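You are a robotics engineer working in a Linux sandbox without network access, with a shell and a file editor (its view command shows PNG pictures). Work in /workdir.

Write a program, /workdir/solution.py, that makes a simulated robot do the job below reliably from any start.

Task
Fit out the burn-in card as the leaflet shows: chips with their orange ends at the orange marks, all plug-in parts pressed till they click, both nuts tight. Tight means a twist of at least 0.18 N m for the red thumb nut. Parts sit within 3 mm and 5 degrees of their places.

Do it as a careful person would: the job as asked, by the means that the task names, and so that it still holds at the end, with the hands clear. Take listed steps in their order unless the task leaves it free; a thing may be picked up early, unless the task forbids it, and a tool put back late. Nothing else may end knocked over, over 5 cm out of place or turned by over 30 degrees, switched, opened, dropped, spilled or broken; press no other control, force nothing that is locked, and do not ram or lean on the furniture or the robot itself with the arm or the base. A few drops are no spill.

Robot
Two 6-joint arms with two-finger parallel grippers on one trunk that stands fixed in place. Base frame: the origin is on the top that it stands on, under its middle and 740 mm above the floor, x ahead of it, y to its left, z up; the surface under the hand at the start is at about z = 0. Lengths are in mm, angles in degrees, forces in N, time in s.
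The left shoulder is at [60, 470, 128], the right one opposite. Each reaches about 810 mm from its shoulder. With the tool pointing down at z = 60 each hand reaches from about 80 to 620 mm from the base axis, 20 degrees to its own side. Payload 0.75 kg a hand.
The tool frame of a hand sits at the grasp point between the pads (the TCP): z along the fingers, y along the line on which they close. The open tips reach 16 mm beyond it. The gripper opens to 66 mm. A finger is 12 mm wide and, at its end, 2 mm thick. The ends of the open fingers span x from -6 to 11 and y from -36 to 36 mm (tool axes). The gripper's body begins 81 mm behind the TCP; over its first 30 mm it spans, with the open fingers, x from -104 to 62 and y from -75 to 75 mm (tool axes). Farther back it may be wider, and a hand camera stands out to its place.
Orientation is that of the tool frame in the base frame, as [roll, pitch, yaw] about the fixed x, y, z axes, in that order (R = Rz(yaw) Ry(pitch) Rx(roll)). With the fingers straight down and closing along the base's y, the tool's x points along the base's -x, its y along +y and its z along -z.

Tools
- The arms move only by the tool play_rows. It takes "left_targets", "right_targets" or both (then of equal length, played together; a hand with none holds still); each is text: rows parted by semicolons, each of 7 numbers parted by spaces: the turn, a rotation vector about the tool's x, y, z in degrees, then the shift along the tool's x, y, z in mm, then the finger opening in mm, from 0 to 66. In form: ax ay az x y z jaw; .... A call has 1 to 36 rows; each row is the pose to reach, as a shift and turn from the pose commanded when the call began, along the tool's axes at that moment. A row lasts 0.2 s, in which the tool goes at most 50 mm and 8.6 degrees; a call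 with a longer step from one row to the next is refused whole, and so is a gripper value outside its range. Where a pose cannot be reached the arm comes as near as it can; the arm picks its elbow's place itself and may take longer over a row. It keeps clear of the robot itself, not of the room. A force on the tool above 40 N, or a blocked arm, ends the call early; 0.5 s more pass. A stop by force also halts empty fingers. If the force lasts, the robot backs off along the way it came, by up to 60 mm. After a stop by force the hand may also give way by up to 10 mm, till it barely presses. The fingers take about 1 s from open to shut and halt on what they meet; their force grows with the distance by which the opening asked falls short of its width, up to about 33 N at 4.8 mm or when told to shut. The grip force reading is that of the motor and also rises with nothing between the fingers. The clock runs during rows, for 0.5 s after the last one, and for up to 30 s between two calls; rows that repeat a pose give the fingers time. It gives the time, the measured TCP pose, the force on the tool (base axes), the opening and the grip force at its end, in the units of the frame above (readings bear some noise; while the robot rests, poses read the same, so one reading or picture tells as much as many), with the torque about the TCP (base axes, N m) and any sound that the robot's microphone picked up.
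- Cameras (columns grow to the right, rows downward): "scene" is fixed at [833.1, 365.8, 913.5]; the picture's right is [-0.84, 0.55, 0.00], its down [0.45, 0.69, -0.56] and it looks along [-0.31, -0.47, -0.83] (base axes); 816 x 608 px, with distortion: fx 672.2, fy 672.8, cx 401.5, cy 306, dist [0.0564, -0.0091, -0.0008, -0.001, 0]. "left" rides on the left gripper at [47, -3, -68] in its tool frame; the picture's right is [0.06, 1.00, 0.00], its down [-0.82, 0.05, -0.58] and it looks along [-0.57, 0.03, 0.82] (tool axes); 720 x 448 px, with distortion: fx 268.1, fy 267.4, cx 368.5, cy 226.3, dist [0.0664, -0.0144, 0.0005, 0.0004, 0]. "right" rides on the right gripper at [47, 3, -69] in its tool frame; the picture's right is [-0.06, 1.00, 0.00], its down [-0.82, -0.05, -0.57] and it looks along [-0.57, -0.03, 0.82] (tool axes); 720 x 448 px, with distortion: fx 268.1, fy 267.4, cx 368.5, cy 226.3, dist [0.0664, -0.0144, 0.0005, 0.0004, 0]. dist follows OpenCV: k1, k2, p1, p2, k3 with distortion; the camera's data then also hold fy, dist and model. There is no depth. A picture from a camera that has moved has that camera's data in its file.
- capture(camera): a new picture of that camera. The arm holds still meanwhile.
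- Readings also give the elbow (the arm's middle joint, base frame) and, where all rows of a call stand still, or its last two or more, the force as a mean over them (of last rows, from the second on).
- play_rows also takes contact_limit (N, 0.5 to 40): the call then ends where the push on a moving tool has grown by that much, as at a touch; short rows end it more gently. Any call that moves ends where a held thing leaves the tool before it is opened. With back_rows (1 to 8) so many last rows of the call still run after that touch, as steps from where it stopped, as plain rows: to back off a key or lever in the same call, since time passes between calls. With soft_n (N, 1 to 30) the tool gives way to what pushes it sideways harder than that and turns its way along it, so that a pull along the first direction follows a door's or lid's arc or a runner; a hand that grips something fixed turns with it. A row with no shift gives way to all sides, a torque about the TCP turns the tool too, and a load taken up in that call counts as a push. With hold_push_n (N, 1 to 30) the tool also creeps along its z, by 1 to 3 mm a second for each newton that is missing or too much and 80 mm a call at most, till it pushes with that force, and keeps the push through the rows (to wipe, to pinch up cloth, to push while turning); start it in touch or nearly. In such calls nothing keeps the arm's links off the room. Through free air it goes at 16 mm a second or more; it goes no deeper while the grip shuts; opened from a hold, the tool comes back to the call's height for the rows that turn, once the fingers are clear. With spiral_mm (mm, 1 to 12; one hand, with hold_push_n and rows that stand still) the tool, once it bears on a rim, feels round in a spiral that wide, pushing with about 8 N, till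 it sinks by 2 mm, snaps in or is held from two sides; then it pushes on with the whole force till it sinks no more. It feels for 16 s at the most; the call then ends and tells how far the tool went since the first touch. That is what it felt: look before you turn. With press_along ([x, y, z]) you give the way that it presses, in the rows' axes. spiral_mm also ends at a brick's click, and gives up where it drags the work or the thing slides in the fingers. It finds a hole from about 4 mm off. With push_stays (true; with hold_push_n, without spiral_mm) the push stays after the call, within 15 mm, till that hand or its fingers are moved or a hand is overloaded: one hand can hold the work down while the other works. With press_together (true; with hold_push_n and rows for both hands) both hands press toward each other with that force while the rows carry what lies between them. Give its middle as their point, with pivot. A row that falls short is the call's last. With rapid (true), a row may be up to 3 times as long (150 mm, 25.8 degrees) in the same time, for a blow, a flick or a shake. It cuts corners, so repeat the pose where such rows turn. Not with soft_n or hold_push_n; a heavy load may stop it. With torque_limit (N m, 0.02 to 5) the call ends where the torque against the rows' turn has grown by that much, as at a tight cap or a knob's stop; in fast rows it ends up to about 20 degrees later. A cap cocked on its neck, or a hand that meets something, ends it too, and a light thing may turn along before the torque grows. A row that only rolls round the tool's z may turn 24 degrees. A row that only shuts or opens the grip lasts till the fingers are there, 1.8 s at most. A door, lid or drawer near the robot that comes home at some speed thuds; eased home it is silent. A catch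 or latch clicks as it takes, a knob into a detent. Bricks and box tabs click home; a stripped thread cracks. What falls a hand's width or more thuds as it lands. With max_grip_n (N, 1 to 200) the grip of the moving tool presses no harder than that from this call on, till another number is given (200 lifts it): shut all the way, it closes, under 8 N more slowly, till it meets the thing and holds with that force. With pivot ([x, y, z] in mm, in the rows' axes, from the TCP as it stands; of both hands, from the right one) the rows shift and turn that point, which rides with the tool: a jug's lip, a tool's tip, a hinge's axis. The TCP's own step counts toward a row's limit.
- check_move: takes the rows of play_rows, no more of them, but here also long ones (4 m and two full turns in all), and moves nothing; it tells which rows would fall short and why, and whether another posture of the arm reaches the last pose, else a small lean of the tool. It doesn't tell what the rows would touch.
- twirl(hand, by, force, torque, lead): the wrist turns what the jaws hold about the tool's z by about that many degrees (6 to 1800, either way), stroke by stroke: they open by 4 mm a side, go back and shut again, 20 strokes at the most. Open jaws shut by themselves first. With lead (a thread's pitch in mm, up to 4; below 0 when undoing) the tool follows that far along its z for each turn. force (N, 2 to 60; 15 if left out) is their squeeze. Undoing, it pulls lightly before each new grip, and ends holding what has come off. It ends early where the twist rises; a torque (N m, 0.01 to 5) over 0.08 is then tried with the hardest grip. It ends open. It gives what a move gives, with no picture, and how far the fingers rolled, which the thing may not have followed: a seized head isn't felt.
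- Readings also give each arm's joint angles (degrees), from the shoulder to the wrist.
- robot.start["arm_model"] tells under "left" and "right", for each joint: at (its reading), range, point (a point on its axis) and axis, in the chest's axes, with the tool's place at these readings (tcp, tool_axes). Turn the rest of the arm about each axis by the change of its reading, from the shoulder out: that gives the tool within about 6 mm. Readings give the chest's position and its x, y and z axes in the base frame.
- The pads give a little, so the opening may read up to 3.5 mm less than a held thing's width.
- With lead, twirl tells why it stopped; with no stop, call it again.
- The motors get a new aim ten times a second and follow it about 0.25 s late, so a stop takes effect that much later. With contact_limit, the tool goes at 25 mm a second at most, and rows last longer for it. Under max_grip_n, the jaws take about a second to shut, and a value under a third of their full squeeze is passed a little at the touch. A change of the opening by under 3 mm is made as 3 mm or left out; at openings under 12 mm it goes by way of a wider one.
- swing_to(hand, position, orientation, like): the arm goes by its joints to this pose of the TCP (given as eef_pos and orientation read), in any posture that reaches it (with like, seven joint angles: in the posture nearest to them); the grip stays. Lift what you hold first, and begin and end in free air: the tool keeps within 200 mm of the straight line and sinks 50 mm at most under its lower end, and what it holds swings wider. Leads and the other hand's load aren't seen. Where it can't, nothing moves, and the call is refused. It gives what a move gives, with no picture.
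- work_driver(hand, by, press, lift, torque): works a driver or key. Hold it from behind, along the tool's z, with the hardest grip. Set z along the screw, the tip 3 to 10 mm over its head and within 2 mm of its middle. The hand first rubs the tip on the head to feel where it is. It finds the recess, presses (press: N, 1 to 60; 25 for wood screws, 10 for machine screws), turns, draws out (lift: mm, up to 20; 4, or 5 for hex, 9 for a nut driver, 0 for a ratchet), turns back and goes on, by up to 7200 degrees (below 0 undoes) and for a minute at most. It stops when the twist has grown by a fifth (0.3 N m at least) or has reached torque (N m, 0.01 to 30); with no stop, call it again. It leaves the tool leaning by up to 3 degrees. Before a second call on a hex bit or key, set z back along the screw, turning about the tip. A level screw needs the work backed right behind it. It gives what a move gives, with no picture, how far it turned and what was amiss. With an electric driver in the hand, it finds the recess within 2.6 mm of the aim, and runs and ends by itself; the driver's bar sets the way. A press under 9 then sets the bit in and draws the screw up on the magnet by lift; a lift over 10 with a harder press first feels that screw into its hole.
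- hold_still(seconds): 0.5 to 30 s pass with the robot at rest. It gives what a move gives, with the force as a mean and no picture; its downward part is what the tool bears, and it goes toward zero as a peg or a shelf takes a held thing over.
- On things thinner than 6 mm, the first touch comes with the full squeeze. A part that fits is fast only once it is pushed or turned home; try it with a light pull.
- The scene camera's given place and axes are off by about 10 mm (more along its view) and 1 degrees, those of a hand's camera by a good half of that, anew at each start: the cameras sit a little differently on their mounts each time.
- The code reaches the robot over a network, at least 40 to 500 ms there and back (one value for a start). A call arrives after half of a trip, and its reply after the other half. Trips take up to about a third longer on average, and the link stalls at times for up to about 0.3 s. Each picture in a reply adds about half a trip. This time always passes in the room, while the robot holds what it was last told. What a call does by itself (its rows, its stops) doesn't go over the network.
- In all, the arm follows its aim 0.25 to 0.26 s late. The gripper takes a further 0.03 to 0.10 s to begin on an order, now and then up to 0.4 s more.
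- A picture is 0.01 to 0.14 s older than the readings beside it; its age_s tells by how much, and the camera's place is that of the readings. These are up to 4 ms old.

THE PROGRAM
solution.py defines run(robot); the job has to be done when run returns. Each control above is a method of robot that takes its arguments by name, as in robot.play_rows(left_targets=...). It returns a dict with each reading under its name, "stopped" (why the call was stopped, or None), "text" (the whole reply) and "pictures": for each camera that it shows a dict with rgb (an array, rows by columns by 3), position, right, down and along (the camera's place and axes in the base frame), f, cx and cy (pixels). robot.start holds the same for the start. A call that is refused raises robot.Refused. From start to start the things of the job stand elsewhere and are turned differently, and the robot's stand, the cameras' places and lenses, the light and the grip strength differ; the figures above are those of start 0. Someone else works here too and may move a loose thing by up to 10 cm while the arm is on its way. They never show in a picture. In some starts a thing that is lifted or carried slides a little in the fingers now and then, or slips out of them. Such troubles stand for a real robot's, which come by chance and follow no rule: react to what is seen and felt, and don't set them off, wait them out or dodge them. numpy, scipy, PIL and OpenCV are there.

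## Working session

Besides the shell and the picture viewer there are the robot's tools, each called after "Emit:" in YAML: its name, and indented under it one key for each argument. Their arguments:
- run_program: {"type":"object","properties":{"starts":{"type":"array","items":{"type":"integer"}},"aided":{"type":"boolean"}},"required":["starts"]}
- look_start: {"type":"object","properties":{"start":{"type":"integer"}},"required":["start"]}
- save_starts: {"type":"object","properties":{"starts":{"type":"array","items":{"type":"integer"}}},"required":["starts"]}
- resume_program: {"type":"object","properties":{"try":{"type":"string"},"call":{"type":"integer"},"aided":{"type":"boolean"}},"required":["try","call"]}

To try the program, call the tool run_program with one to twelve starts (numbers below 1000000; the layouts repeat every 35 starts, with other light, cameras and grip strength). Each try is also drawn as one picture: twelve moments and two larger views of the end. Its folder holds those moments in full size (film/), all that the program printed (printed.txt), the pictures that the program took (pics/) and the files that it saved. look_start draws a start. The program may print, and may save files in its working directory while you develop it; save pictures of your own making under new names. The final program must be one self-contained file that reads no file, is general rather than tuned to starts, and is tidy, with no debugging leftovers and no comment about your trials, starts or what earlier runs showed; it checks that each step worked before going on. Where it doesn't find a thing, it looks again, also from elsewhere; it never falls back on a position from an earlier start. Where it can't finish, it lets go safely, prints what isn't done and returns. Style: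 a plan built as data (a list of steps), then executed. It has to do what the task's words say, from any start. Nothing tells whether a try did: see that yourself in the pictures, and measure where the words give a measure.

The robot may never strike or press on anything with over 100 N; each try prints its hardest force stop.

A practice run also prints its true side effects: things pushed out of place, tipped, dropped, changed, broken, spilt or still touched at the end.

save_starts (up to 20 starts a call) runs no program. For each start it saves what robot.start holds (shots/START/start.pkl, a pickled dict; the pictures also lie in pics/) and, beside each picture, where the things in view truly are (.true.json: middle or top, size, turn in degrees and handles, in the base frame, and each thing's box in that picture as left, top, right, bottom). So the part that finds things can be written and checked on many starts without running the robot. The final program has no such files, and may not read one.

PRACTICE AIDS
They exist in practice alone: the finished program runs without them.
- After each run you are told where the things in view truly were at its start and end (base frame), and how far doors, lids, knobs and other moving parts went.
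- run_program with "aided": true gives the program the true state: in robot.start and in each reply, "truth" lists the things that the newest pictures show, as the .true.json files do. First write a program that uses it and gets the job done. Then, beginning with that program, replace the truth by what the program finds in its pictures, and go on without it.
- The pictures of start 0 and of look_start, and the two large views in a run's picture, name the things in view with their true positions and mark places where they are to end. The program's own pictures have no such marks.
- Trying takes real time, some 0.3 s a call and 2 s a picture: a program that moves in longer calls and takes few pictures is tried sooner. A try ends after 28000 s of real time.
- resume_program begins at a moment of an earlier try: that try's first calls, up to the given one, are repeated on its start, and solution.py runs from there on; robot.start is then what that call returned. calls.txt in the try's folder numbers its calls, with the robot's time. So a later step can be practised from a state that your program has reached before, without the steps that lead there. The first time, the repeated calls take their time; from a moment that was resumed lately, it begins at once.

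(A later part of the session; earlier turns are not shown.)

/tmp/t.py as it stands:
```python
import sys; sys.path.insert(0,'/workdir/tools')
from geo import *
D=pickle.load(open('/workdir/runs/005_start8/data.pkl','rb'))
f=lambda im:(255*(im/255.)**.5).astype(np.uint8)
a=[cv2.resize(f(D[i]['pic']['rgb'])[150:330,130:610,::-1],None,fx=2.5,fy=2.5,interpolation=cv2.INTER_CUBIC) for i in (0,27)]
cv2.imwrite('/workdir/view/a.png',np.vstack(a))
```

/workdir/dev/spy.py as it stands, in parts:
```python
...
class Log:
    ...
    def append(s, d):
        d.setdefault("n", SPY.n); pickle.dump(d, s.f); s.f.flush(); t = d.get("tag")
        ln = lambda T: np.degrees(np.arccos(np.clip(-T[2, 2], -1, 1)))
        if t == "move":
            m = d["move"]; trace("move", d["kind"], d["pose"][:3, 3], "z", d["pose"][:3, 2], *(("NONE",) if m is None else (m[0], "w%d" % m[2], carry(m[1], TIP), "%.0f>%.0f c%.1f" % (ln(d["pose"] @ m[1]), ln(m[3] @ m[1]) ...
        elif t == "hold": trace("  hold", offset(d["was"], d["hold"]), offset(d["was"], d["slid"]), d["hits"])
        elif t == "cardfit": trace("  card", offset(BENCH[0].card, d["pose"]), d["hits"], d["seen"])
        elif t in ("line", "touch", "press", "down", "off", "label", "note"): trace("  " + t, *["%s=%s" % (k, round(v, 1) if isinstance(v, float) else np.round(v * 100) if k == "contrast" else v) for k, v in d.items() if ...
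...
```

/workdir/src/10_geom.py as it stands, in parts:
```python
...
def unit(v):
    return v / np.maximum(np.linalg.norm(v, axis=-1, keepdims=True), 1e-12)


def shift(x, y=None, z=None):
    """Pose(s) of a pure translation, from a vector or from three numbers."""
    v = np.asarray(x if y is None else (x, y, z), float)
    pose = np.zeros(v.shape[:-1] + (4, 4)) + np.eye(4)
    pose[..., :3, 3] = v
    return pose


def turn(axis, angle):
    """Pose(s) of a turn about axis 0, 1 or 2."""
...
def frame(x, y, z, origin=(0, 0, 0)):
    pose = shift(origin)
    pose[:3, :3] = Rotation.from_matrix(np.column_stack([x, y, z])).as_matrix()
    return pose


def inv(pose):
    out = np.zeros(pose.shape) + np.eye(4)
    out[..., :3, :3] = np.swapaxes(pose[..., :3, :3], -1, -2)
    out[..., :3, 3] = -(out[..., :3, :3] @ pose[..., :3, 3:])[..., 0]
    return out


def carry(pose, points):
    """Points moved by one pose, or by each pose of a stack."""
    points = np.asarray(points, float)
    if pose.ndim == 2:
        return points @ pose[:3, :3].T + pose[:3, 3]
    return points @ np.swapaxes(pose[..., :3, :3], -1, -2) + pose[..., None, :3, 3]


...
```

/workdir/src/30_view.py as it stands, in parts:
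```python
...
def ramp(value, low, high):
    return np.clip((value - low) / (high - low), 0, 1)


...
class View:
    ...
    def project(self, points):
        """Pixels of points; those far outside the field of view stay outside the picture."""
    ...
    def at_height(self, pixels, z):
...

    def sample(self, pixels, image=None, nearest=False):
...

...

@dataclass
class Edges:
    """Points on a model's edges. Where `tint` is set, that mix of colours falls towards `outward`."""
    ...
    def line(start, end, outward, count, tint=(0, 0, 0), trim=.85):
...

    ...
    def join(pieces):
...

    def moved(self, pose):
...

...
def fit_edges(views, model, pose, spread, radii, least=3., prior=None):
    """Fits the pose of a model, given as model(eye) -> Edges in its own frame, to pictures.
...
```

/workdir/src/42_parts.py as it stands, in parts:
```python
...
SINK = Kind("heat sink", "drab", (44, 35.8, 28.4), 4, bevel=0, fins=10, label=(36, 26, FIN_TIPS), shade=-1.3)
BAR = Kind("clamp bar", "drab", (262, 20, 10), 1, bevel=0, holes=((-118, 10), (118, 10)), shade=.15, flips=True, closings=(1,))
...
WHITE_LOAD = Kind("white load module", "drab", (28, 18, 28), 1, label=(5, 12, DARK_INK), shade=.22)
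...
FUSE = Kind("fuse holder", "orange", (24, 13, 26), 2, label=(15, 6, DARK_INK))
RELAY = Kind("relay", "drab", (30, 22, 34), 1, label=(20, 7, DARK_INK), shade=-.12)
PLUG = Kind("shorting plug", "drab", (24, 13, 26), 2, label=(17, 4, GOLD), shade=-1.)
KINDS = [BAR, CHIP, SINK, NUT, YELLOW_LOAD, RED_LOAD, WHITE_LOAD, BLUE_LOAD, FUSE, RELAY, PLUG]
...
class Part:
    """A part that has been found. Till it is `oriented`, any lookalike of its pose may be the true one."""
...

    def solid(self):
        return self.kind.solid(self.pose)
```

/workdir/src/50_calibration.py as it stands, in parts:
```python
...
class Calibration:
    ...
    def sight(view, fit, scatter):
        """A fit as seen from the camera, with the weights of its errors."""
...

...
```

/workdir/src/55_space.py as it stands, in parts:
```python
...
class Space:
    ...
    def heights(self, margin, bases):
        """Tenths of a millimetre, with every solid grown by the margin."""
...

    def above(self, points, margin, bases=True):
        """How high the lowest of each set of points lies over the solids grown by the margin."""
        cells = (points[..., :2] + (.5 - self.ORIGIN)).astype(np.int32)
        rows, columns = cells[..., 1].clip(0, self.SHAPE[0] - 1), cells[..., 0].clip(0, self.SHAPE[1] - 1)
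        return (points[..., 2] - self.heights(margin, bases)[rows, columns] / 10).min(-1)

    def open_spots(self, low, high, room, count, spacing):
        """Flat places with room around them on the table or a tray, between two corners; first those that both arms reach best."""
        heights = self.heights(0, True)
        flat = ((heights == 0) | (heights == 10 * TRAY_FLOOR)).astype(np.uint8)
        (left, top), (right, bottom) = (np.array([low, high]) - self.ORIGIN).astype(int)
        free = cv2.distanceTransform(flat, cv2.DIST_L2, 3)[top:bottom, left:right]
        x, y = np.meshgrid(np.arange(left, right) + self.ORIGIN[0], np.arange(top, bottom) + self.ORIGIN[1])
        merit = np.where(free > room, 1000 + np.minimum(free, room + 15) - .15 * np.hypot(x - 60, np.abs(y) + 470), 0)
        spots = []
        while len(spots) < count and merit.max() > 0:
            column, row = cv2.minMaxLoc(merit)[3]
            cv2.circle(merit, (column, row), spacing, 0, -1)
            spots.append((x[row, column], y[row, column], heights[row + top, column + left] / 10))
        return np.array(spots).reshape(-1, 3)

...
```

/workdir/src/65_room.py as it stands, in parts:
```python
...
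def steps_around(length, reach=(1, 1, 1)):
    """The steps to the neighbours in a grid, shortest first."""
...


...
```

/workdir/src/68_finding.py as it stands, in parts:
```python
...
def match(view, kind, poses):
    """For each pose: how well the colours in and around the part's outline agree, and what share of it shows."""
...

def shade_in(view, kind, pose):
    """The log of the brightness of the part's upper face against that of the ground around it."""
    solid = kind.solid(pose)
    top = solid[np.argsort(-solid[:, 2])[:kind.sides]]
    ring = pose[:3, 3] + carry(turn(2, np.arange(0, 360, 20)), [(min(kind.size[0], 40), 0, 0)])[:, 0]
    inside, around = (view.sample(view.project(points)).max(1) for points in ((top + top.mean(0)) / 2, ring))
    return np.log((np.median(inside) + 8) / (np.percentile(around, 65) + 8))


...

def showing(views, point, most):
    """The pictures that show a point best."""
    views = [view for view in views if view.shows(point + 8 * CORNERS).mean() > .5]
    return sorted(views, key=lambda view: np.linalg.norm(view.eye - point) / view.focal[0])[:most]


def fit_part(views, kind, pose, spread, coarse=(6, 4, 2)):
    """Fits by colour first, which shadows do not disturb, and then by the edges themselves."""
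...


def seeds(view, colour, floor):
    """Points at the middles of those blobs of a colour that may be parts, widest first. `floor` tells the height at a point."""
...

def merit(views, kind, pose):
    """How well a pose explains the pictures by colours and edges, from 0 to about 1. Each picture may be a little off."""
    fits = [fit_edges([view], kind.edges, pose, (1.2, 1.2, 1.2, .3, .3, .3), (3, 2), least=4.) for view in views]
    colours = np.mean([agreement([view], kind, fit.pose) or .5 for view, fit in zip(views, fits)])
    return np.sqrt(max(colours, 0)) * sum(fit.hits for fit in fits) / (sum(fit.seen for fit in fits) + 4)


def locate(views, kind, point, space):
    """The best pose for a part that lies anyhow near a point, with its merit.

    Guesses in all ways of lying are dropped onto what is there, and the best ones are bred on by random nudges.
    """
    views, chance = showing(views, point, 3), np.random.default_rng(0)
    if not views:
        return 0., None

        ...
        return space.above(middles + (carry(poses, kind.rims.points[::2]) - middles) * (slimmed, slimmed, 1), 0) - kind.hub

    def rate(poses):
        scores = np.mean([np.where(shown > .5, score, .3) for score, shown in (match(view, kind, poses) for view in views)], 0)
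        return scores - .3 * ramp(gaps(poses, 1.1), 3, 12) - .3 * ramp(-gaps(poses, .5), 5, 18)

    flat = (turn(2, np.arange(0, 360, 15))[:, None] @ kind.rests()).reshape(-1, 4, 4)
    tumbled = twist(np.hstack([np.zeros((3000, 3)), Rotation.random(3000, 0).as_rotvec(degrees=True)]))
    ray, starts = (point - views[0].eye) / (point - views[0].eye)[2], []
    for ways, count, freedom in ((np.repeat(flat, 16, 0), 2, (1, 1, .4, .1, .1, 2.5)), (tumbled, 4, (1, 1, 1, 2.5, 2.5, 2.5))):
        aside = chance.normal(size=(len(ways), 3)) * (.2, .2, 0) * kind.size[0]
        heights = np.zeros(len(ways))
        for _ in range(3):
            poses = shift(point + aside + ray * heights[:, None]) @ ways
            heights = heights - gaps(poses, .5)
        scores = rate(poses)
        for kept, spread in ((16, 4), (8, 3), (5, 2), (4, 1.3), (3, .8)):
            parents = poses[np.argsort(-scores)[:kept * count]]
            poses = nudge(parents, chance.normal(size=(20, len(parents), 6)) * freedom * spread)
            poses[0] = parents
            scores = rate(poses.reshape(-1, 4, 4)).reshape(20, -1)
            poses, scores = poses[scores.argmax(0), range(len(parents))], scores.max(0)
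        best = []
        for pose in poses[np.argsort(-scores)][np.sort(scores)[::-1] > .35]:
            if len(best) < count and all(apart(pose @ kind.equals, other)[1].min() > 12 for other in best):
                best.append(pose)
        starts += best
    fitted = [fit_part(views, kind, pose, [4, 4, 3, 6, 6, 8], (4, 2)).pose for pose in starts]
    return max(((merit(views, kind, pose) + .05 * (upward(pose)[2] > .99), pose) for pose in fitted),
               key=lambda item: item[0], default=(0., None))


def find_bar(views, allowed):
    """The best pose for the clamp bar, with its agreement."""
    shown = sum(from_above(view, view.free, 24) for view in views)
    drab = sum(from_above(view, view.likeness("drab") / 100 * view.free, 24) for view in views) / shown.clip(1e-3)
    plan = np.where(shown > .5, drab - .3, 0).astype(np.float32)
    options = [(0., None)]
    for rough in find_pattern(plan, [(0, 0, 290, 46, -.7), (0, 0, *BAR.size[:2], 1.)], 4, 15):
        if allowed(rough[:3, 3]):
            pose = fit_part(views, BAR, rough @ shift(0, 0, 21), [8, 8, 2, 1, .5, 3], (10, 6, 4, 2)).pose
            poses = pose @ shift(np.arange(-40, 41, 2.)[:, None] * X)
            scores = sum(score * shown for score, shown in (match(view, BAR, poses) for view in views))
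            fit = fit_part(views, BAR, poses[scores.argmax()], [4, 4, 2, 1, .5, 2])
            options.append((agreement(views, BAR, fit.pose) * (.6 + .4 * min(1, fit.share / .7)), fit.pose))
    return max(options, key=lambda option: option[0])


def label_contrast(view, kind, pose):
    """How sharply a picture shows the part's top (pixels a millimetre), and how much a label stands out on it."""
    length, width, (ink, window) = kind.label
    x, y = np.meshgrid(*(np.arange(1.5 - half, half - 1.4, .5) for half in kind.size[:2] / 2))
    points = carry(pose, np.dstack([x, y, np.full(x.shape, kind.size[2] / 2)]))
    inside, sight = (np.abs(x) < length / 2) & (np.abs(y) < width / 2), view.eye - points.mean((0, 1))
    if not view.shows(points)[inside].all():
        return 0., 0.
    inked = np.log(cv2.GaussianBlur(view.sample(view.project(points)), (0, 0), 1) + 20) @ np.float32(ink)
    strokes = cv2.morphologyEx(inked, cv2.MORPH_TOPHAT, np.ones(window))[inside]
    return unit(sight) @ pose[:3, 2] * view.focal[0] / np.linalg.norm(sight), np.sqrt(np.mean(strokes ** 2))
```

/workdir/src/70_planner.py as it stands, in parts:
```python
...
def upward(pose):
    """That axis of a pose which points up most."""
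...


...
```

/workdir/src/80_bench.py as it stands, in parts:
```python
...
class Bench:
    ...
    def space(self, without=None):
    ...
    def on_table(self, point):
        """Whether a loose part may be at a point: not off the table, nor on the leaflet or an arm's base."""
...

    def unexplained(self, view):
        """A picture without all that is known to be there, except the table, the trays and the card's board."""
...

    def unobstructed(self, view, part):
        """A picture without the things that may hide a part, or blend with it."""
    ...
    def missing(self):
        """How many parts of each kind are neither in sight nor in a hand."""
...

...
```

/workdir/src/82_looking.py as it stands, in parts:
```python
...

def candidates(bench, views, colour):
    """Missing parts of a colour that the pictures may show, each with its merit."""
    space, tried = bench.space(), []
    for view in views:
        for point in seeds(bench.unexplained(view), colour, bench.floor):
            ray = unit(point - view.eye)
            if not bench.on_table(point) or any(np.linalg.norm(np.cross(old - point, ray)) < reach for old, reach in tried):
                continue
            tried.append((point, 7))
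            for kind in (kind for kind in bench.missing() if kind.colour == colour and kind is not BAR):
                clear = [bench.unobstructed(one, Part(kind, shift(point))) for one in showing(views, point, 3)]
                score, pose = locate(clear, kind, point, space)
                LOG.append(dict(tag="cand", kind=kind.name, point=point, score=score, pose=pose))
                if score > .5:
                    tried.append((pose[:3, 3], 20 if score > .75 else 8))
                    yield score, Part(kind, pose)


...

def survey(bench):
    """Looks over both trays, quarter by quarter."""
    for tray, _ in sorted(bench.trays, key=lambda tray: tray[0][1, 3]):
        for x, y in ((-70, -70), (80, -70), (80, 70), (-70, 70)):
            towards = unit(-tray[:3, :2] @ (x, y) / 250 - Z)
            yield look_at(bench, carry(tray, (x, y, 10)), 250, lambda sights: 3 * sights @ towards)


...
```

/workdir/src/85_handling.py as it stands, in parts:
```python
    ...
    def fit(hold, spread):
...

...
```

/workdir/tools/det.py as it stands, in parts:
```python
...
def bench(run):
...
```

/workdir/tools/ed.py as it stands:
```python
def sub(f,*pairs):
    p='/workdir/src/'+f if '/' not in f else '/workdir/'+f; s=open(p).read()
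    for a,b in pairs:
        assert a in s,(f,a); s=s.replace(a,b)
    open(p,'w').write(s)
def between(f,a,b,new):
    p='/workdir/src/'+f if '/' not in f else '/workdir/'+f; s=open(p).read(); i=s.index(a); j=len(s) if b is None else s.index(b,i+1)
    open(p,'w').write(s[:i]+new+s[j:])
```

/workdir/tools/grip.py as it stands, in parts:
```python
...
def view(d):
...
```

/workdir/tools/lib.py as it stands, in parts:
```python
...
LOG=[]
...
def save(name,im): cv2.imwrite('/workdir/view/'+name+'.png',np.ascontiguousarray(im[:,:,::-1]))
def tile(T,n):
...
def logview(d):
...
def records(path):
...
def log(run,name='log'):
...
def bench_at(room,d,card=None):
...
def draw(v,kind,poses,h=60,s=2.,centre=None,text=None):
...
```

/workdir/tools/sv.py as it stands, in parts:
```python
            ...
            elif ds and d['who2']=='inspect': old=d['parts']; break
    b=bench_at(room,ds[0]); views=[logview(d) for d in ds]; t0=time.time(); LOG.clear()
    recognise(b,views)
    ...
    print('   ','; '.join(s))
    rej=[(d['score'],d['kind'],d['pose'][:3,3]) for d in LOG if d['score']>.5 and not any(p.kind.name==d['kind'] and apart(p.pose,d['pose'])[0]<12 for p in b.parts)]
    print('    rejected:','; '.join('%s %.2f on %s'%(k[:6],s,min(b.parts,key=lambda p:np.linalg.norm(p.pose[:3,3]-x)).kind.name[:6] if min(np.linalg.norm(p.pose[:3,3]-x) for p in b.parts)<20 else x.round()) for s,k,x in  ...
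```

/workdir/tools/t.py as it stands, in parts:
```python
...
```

```bash
J=/tmp/bash_jobs.1000/66d446aa0b30; cat $J/rc; cat $J/stdout $J/stderr; ps aux | grep sv2 | head -3
```

```text
1
Traceback (most recent call last):
  File "/workdir/tools/sv2.py", line 6, in <module>
    t=d.get('tag')
      ^^^^^
AttributeError: 'list' object has no attribute 'get'
Traceback (most recent call last):
  File "/workdir/tools/t.py", line 2, in <module>
    O=pickle.load(open('/tmp/a.pkl','rb'))+pickle.load(open('/tmp/b.pkl','rb'))
                  ~~~~^^^^^^^^^^^^^^^^^^^
FileNotFoundError: [Errno 2] No such file or directory: '/tmp/a.pkl'
agent    10664  0.0  0.0   4320  2672 ?        S    20:02   0:00 grep sv2
```

```bash
cd /workdir/tools; python sv2.py 021_start0,013_start6 /tmp/a.pkl & python sv2.py 021_start2,012_start4 /tmp/c.pkl; wait; sed -i "s#^O=.*#O=sum((pickle.load(open(f,'rb')) for f in glob.glob('/tmp/[abc].pkl')),[])#" t.py; python t.py
```

```text
chip T 36 c1.02 e0.72 s0.0 u1.00 n2 d0 | c1.02 e0.80 s0.0 u0.99 n2 d1 | c1.14 e0.72 s0.0 u1.00 n3 d0 | c1.11 e0.75 s0.0 u1.00 n3 d0 
chip F 17 c0.62 e0.69 s0.0 u0.66 n1 d545 | c0.57 e0.76 s0.0 u0.74 n1 d293 | c0.60 e0.70 s0.0 u1.00 n3 d693 | c0.76 e0.52 s0.0 u1.00 n1 d330 
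heat sin T 39 c0.67 e0.61 s0.3 u0.99 n2 d5 | c0.80 e0.60 s-0.2 u0.95 n3 d6 | c0.79 e0.63 s0.1 u0.96 n3 d1 | c0.96 e0.56 s-0.4 u0.95 n3 d2 shade -0.52..0.39
heat sin F 11 c0.96 e0.86 s-0.0 u0.94 n1 d11 | c0.96 e0.85 s-0.8 u0.94 n2 d14 | c0.79 e0.82 s-0.0 u0.96 n3 d10 | c0.80 e0.74 s-1.4 u0.99 n1 d389 
thumb nu T 18 c1.00 e0.78 s0.0 u1.00 n3 d4 | c1.00 e0.87 s0.0 u1.00 n3 d1 | c1.00 e0.89 s0.0 u1.00 n1 d1 | c1.00 e0.90 s0.0 u1.00 n2 d0 
thumb nu F 1 c0.81 e0.47 s0.0 u1.00 n3 d641 
yellow l T 9 c0.87 e0.86 s0.0 u1.00 n3 d0 | c0.91 e0.95 s0.0 u1.00 n3 d0 | c0.98 e0.91 s0.0 u1.00 n3 d0 | c1.00 e0.91 s0.0 u1.00 n3 d0 
red load T 9 c1.00 e0.78 s0.0 u0.91 n1 d6 | c0.93 e0.90 s0.0 u1.00 n3 d1 | c0.99 e0.86 s0.0 u1.00 n3 d0 | c1.00 e0.87 s0.0 u1.00 n2 d0 
red load F 1 c0.81 e0.64 s0.0 u0.86 n1 d645 
white lo T 7 c0.52 e0.76 s0.0 u1.00 n2 d0 | c0.62 e0.73 s0.0 u1.00 n3 d0 | c0.59 e0.84 s-0.0 u1.00 n1 d1 | c0.80 e0.83 s-0.1 u1.00 n3 d0 shade -0.10..0.11
white lo F 57 c0.94 e0.79 s0.1 u0.99 n1 d8 | c0.87 e0.79 s0.2 u0.95 n1 d589 | c0.90 e0.71 s-0.3 u0.98 n2 d702 | c0.79 e0.79 s0.2 u0.97 n1 d589 
blue loa T 9 c0.89 e0.86 s0.0 u1.00 n3 d0 | c0.91 e0.88 s0.0 u1.00 n1 d1 | c0.96 e0.83 s0.0 u1.00 n3 d0 | c0.93 e0.92 s0.0 u1.00 n2 d0 
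fuse hol T 16 c0.67 e0.67 s0.0 u0.97 n3 d4 | c0.66 e0.92 s0.0 u1.00 n3 d0 | c0.77 e0.85 s0.0 u1.00 n3 d0 | c0.75 e0.88 s0.0 u1.00 n3 d0 
fuse hol F 4 c0.94 e0.89 s0.0 u0.99 n2 d9 | c0.77 e0.88 s0.0 u1.00 n1 d10 | c0.53 e0.58 s0.0 u1.00 n3 d9 | c0.45 e0.67 s0.0 u0.98 n3 d484 
relay T 10 c0.73 e0.82 s0.2 u1.00 n2 d3 | c0.74 e0.83 s0.2 u1.00 n3 d2 | c0.78 e0.79 s0.2 u1.00 n3 d2 | c0.73 e0.87 s0.2 u1.00 n3 d2 shade -1.26..0.21
relay F 30 c0.89 e0.82 s0.1 u0.83 n1 d15 | c0.82 e0.77 s-0.6 u1.00 n3 d683 | c0.79 e0.76 s-0.3 u0.78 n1 d492 | c0.89 e0.68 s-0.7 u0.74 n1 d883 
shorting T 20 c0.82 e0.69 s0.2 u0.98 n3 d3 | c0.91 e0.72 s-0.1 u0.99 n2 d2 | c0.90 e0.75 s0.2 u0.99 n3 d1 | c0.90 e0.78 s0.0 u1.00 n3 d5 shade -0.07..0.30
shorting F 77 c0.91 e0.84 s1.2 u0.77 n2 d631 | c0.88 e0.69 s1.0 u0.98 n2 d646 | c0.79 e0.75 s0.9 u0.99 n2 d658 | c0.79 e0.74 s0.1 u1.00 n3 d737 
```

```bash
cd /workdir/tools; cat > /tmp/e.py <<'EOF'
import sys; sys.path.insert(0,'/workdir/tools')
from ed import *
between('55_space.py','    def above(','    def open_spots(','''    def under(self, points, margin=0, bases=True):
        """The height under each point of the solids grown by the margin."""
        cells = (points[..., :2] + (.5 - self.ORIGIN)).astype(np.int32)
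        return self.heights(margin, bases)[cells[..., 1].clip(0, self.SHAPE[0] - 1), cells[..., 0].clip(0, self.SHAPE[1] - 1)] / 10

    def above(self, points, margin, bases=True):
        """How high the lowest of each set of points lies over those solids."""
        return (points[..., 2] - self.under(points, margin, bases)).min(-1)

    def uneven(self, point, reach):
        """Whether there is anything near a point that a part could lean on."""
        return np.ptp(self.under(point + steps_around(reach / 9, (9, 9, 0)))) > 2

''')
between('68_finding.py','def shade_in(','def showing(','''def off_shade(view, kind, pose):
    """By how much the part's upper face is too bright or too dark for its kind, against the ground: from 0 to 1."""
    if kind.shade is None:
        return 0.
    solid = kind.solid(pose)
    top = solid[np.argsort(-solid[:, 2])[:kind.sides]]
    ring = pose[:3, 3] + carry(turn(2, np.arange(0, 360, 20)), [(min(kind.size[0], 40), 0, 0)])[:, 0]
    inside, around = (view.sample(view.project(points)).max(1) for points in ((top + top.mean(0)) / 2, ring))
    ground = max(np.percentile(around, 65), .7 * np.percentile(view.rgb[::8, ::8].max(2), 85))
    return ramp(abs(np.log((np.median(inside) + 8) / (ground + 8)) - kind.shade), .2 if kind.shade > -.5 else .55, 1.2)


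def agreement(view, kind, pose):
    """The match in one picture, from 0 to about 1, or None where it shows too little of the place."""
    (score,), (shown,) = match(view, kind, pose[None])
    return score - .8 * off_shade(view, kind, pose) if shown > (.2 if kind is BAR else .55) else None


''')
between('68_finding.py','def merit(','def locate(','''def merit(views, kind, pose):
    """How well a pose explains the pictures by colours and edges, from 0 to about 1. Each picture may be a little off."""
    fits = [fit_edges([view], kind.edges, pose, (1.2, 1.2, 1.2, .3, .3, .3), (3, 2), least=4.) for view in views]
    colours = [score for view, fit in zip(views, fits) if (score := agreement(view, kind, fit.pose)) is not None]
    edges = sum(fit.hits for fit in fits) / (sum(fit.seen for fit in fits) + 6)
    return max(np.mean(colours or [0]), 0) ** .75 * edges


''')
sub('68_finding.py',('''    ray, starts = (point - views[0].eye) / (point - views[0].eye)[2], []
    for ways, count, freedom in ((np.repeat(flat, 16, 0), 2, (1, 1, .4, .1, .1, 2.5)), (tumbled, 4, (1, 1, 1, 2.5, 2.5, 2.5))):
''','''    ray, starts = (point - views[0].eye) / (point - views[0].eye)[2], []
    searches = [(np.repeat(flat, 16, 0), 2, (1, 1, .4, .1, .1, 2.5)), (tumbled, 4, (1, 1, 1, 2.5, 2.5, 2.5))]
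    for ways, count, freedom in searches[:1 + space.uneven(point, kind.size.max())]:
'''),
('''        scores = rate(poses)
        for kept, spread in ((16, 4), (8, 3), (5, 2), (4, 1.3), (3, .8)):
''','''        scores = rate(poses)
        for kept, spread in ((16, 4), (8, 3), (5, 2), (4, 1.3), (3, .8)) if scores.max() > .33 else ():
'''),
('''    fitted = [fit_part(views, kind, pose, [4, 4, 3, 6, 6, 8], (4, 2)).pose for pose in starts]
    return max(((merit(views, kind, pose) + .05 * (upward(pose)[2] > .99), pose) for pose in fitted),
               key=lambda item: item[0], default=(0., None))''','''    fitted = [fit_part(views, kind, pose, [4, 4, 3, 6, 6, 8], (4, 2)).pose for pose in starts]
    return max(((merit(views, kind, pose) - doubt(kind, pose, space), pose) for pose in fitted),
               key=lambda item: item[0], default=(0., None))'''),
('def locate(','''def doubt(kind, pose, space):
    """How unlikely a part is to rest in a pose: tilted with nothing to lean on, in the air, or inside something."""
    tilt = np.degrees(np.arccos(min(upward(pose)[2], 1)))
    slim = pose[:3, 3] + (kind.solid(pose) - pose[:3, 3]) * (.5, .5, 1)
    return ((.05 if space.uneven(pose[:3, 3], .6 * kind.size.max()) else .25) * ramp(tilt, 4, 12)
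            + .3 * ramp(space.above(carry(pose, kind.rims.points), 2) - kind.hub, 1, 9) + .3 * ramp(-space.above(slim, 0), 7, 20))


def locate('''))
sub('82_looking.py',('''                if score > .5:
                    tried.append((pose[:3, 3], 20 if score > .75 else 8))
                    yield score, Part(kind, pose)''','''                if score > .4:
                    tried.append((pose[:3, 3], 20 if score > .7 else 8))
                    yield score - .1 * (len(clear) == 1), Part(kind, pose)'''))
sub('42_parts.py',('shade=-.12','shade=0.'))
sub('68_finding.py',('agreement(views, BAR, fit.pose) * (.6 + .4 * min(1, fit.share / .7))','merit(views, BAR, fit.pose)'))
sub('tools/sv.py',("d['score']>.5","d['score']>.4"),("sc<.75","sc<.62"),("    b=bench_at","    if not ds: continue\n    b=bench_at"))
EOF
python /tmp/e.py; python sv.py 021_start0,021_start2,013_start6,012_start4 > /tmp/a.txt 2>&1 & python sv.py 021_start3,021_start5,021_start7,012_start19 > /tmp/b.txt 2>&1; wait; cat /tmp/a.txt /tmp/b.txt
```

```text
021_start0 time 52 locates 134 missing {}
    heat s [ 602 -564   22] m0.67 e3 up1.00; relay [616  30  26] m0.54 e2 up0.80; white  [ 278 -477    8] m0.45 e1 up1.00
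    rejected: shorti 0.45 on heat s; shorti 0.42 on heat s; shorti 0.42 on heat s; shorti 0.42 on chip; shorti 0.41 on heat s
021_start2 time 81 locates 195 missing {'clamp bar': 1}
    red lo [ 252 -229    9] m0.85 e7 up1.00; heat s [ 633 -241   21] m0.81 e0 up0.95; relay [439 443  18] m0.73 e5 up1.00; fuse h [599 285  14] m0.59 e10 up1.00; white  [ 224 -304    8] m0.55 e764 up1.00
    rejected: shorti 0.49 on heat s; shorti 0.47 on heat s; white  0.47 on [366. 446.  32.]; shorti 0.45 on chip; white  0.43 on relay
013_start6 time 62 locates 146 missing {}
    heat s [ 657 -362   20] m0.48 e1 up0.96
    rejected: shorti 0.54 on heat s; shorti 0.47 on heat s; shorti 0.42 on chip; shorti 0.41 on heat s
012_start4 time 81 locates 172 missing {'clamp bar': 1, 'white load module': 1}
    heat s [ 644 -402   20] m0.63 e10 up0.96; red lo [ 315 -307    9] m0.59 e3 up1.00; heat s [ 447 -547   19] m0.56 e0 up0.95
    rejected: chip 0.46 on fuse h; shorti 0.44 on heat s; shorti 0.41 on chip
021_start3 time 101 locates 205 missing {'clamp bar': 1}
    white  [ 248 -451   10] m0.50 e0 up1.00
    rejected: shorti 0.48 on heat s; heat s 0.48 on [393. -57.  55.]; shorti 0.47 on heat s; chip 0.42 on fuse h; white  0.41 on [403. -53.  34.]
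021_start5 time 57 locates 128 missing {}
    shorti [670 318   5] m0.56 e2 up0.99; heat s [ 437 -513   20] m0.48 e1 up0.99; heat s [ 656 -592   23] m0.46 e5 up0.93
    rejected: white  0.52 on relay; shorti 0.50 on heat s; shorti 0.49 on chip; shorti 0.46 on heat s; shorti 0.45 on chip
021_start7 time 85 locates 177 missing {'clamp bar': 1}
    thumb  [497 166  14] m0.75 e4 up1.00; shorti [514 305  11] m0.69 e5 up1.00; shorti [601 203  13] m0.49 e4 up1.00
    rejected: shorti 0.50 on chip; white  0.47 on [ 602. -460.   26.]; white  0.45 on [ 602. -461.   22.]; white  0.44 on [ 604. -440.   19.]; shorti 0.42 on heat s
012_start19 time 111 locates 222 missing {'clamp bar': 1}
    heat s [ 348 -519   16] m0.78 e1 up0.97; fuse h [380 175  13] m0.75 e9 up0.99; heat s [ 610 -492   19] m0.73 e1 up0.93
    rejected: shorti 0.52 on heat s; shorti 0.49 on heat s; shorti 0.48 on [ 351. -500.   25.]; white  0.40 on [329. 137.  19.]
```

```bash
cd /workdir/tools; cat > t.py <<'EOF'
from lib import *
T=[]
for run,kind,pt in (('013_start6',SINK,(657,-362,20)),('021_start5',SINK,(437,-513,20)),('021_start5',SINK,(656,-592,23)),('021_start0',WHITE_LOAD,(278,-477,8)),('021_start2',WHITE_LOAD,(224,-304,8)),('021_start7',PLUG,(601,203,13))):
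    ds=[];room=None
    for d in records(f'/workdir/runs/{run}/log.pkl'):
        t=d.get('tag')
        if t=='room': room=d
        if t=='view':
            if d['who2']=='survey': ds.append(d)
            elif ds: break
    b=bench_at(room,ds[0]); pt=np.array(pt,float); views=showing([logview(d) for d in ds],pt,3)
    s,P=locate(views,kind,pt,b.space()); print(run,kind.name,round(s,2),'doubt %.2f'%doubt(kind,P,b.space()))
    for v in views:
        f=fit_edges([v], kind.edges, P, (1.2, 1.2, 1.2, .3, .3, .3), (3, 2), least=4.)
        m=match(v,kind,f.pose[None]); T.append(draw(v,kind,[f.pose],45,2.4,text='%d/%d m%.2f sh%.2f'%(f.hits,f.seen,m[0][0],off_shade(v,kind,f.pose))))
    while len(T)%3: T.append(T[0]*0)
save('a',tile(T,6))
EOF
python t.py
```

```text
013_start6 heat sink 0.6 doubt 0.05
021_start5 heat sink 0.53 doubt 0.09
021_start5 heat sink 0.77 doubt 0.05
021_start0 white load module 0.55 doubt 0.00
021_start2 white load module 0.55 doubt 0.00
021_start7 shorting plug 0.69 doubt 0.00
```

View /workdir/view/a.png

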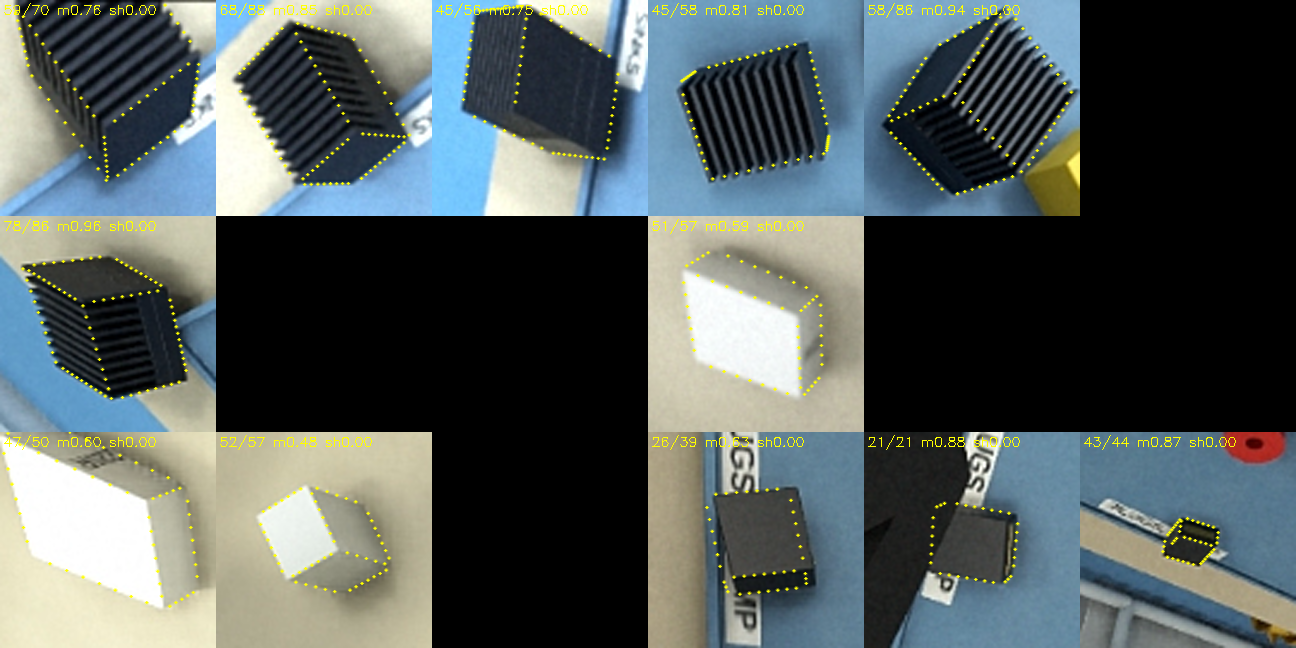

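```bash
cd /workdir/tools; cat > /tmp/e.py <<'EOF'
import sys; sys.path.insert(0,'/workdir/tools')
from ed import *
sub('30_view.py',('''@dataclass
class Fit:''','''def edge_support(view, edges, moves):
    """How clearly a picture shows each edge point after each move: up to 1, and about 0 in clutter or out of sight."""
    pixels = view.project(carry(moves, edges.points))
    along = 1.6 * unit(view.project(carry(moves, edges.points + .3 * edges.along)) - pixels)
    across, lengthwise = (np.linalg.norm(view.sample(pixels + step) - view.sample(pixels - step), axis=-1)
                          for step in (along[..., ::-1] * (-1, 1), along))
    return (across - lengthwise) / (across + lengthwise + 12) * view.sample(pixels, view.free, nearest=True)


@dataclass
class Fit:'''))
between('68_finding.py','def find_bar(','def label_contrast(','''def slide_bar(views, pose, reach):
    """The bar's pose, slid along its length to where its ends and holes show best."""
    slides, scores = np.arange(-reach, reach + .1, 1.)[:, None] * pose[:3, 0], 0
    for view in views:
        edges = BAR.edges(carry(inv(pose), view.eye))
        weights = 1 + 4 * (np.abs(edges.points[:, 0]) > 111) * np.hypot(*edges.along[:, 1:].T)
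        sharpness = min(1, view.focal[0] / np.linalg.norm(view.eye - pose[:3, 3]))
        scores = scores + sharpness * edge_support(view, edges.moved(pose), shift(slides)) @ weights
    return shift(slides[np.argmax(scores)]) @ pose


def locate_bar(views, point):
    """The best pose for the clamp bar through a point, with its merit. One picture gives its line, the others its heights."""
    near = showing(views, point, 4)
    if not near:
        return 0., None
    poses = shift(point) @ turn(2, np.arange(0, 180, 1.5))
    scores = match(near[0], BAR, poses)[0]
    if scores.max() < .35:
        return 0., None
    pixels, poses = near[0].project(carry(poses[scores.argmax()], [-80 * X, 80 * X])), []
    for heights in itertools.product(range(5, 90, 8), repeat=2):
        one, other = near[0].at_height(pixels, np.array(heights)[:, None])
        along = unit(other - one)
        poses.append(frame(along, unit(np.cross(Z, along)), unit(Z - along * along[2]), (one + other) / 2))
    poses = np.array(poses)
    scores = sum(score * shown for score, shown in (match(view, BAR, poses) for view in near)) - .3 * np.abs(poses[:, 2, 0])
    pose = poses[scores.argmax()]
    for reach in (130, 40):
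        pose = slide_bar(views, fit_part(views, BAR, pose, [4, 4, 4, 2, 2, 2]).pose, reach)
    pose = fit_part(views, BAR, pose, [3, 3, 3, 2, 2, 2], (4, 2)).pose
    return merit(views, BAR, pose), pose


''')
between('82_looking.py','def candidates(','def survey(','''def candidates(bench, views, kinds):
    """Parts of some kinds, all of one colour, that the pictures may show; each with its merit."""
    space, tried = bench.space(), []
    for view in views:
        for point in seeds(bench.unexplained(view), kinds[0].colour, bench.floor):
            ray = unit(point - view.eye)
            if not bench.on_table(point) or any(np.linalg.norm(np.cross(old - point, ray)) < reach for old, reach in tried):
                continue
            tried.append((point, 7))
            for kind in kinds:
                clear = [bench.unobstructed(one, Part(kind, shift(point))) for one in views]
                score, pose = locate_bar(clear, point) if kind is BAR else locate(clear, kind, point, space)
                LOG.append(dict(tag="cand", kind=kind.name, point=point, score=score, pose=pose))
                if score > .4:
                    tried += [(spot, 20 if score > .65 else 8) for spot in Part(kind, pose).core()]
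                    yield score + .06 * np.log(kind.size.prod()) - .1 * (len(showing(views, point, 2)) == 1), Part(kind, pose)


def recognise(bench, views):
    """Adds the missing parts that the pictures show, the most convincing first."""
    groups = [[kind for kind in bench.missing() if kind is BAR]]
    groups += [[kind for kind in bench.missing() if kind.colour == colour and kind is not BAR]
               for colour in dict.fromkeys(kind.colour for kind in KINDS)]
    found = [candidate for kinds in groups if kinds for candidate in candidates(bench, views, kinds)]
    for score, part in sorted(found, key=lambda candidate: -candidate[0]):
        if part.kind in bench.missing() and not any(part.overlaps(other) for other in bench.parts):
            part.score = score - .06 * np.log(part.kind.size.prod())
            bench.parts.append(part)


''')
sub('42_parts.py',('''    def solid(self):
        return self.kind.solid(self.pose)
''','''    def solid(self):
        return self.kind.solid(self.pose)

    def core(self):
        """Points along the part's middle line."""
        length = self.kind.size[0] - self.kind.size[1]
        return carry(self.pose, np.linspace(-length / 2, length / 2, 1 + int(length / 5))[:, None] * X)

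    def overlaps(self, other):
        return any((np.abs(carry(inv(one.pose), two.core())) < one.kind.size / 2 + two.kind.size.min() / 5).all(1).any()
                   for one, two in ((self, other), (other, self)))
'''))
EOF
python /tmp/e.py; cat > bar2.py <<'EOF'
from lib import *
T=[]
for run in sys.argv[1].split(','):
    ds=[];room=None;ref=None
    for d in records(f'/workdir/runs/{run}/log.pkl'):
        t=d.get('tag')
        if t=='room': room=d
        if t=='view' and d['who2']=='survey': ds.append(d)
        if t=='bar' and ref is None: ref=d['pose']
    if not ds: continue
    b=bench_at(room,ds[0]); views=[logview(d) for d in ds]; t0=time.time(); LOG.clear()
    C=sorted(candidates(b,views,[BAR]),key=lambda c:-c[0]); L=sorted([d for d in LOG if d['pose'] is not None],key=lambda d:-d['score'])
    print(run,'time %.0f'%(time.time()-t0),len(LOG),'ref',None if ref is None else ref[:3,3].round(),' | '.join('%.2f %s t%.0f'%(d['score'],d['pose'][:3,3].round().astype(int),np.degrees(d['pose'][2,0])) for d in L[:5]))
    P=L[0]['pose']
    for x in (-118,118):
        e=carry(P,(x,0,0)); v=(showing(views,e,1) or views)[0]; T.append(draw(v,BAR,[P],45,1.7,e,run[-8:]))
save(sys.argv[2],tile(T,8))
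EOF
python bar2.py 021_start0,021_start2,013_start6,012_start4 a > /tmp/a.txt 2>&1 & python bar2.py 021_start3,021_start5,021_start7,012_start19 b > /tmp/b.txt 2>&1; wait; cat /tmp/a.txt /tmp/b.txt; python -c "
import cv2,numpy as np
cv2.imwrite('../view/a.png',np.vstack([cv2.imread('../view/%s.png'%n) for n in 'ab']))"
```

```text
021_start0 time 3 38 ref [377. 146.  18.] 0.60 [377 146  20] t-0 | 0.38 [377 146  16] t-2 | 0.15 [ 604 -536   61] t-12 | 0.15 [ 606 -537   60] t-11 | 0.09 [ 254 -700    7] t-1
021_start2 time 3 49 ref [359. 296.  21.] 0.56 [360 330  21] t-0 | 0.33 [360 330  30] t-0 | 0.33 [360 330  30] t-0 | 0.32 [360 330  30] t-0 | 0.32 [360 330  30] t-0
013_start6 time 3 46 ref [390. 217.  19.] 0.53 [390 217  22] t-0 | 0.11 [385 218  37] t-8 | 0.05 [383 229  41] t-14 | 0.02 [383 219  41] t-10 | 0.00 [ 628 -542    4] t-2
012_start4 time 1 28 ref None 0.55 [362 217  18] t-0 | 0.07 [ 622 -401   13] t2 | 0.00 [540  60  26] t-1
021_start3 time 2 36 ref None 0.51 [380 151  20] t0 | 0.02 [ 154 -511   26] t17 | 0.00 [ 469 -572   21] t7 | 0.00 [435 -67  37] t4 | 0.00 [ 404 -166   43] t-1
021_start5 time 1 33 ref [379. 175.  18.] 0.58 [379 175  16] t-2
021_start7 time 5 51 ref [353. 187.  19.] 0.39 [354 189  22] t-2 | 0.32 [354 190  18] t0 | 0.32 [354 190  18] t0 | 0.32 [353 190  18] t0 | 0.32 [354 190  18] t0
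012_start19 time 3 45 ref [327. 245.  19.] 0.62 [327 245  18] t-0 | 0.38 [327 244  27] t0 | 0.37 [327 244  27] t0 | 0.32 [327 246  11] t0 | 0.29 [328 244  27] t0
```

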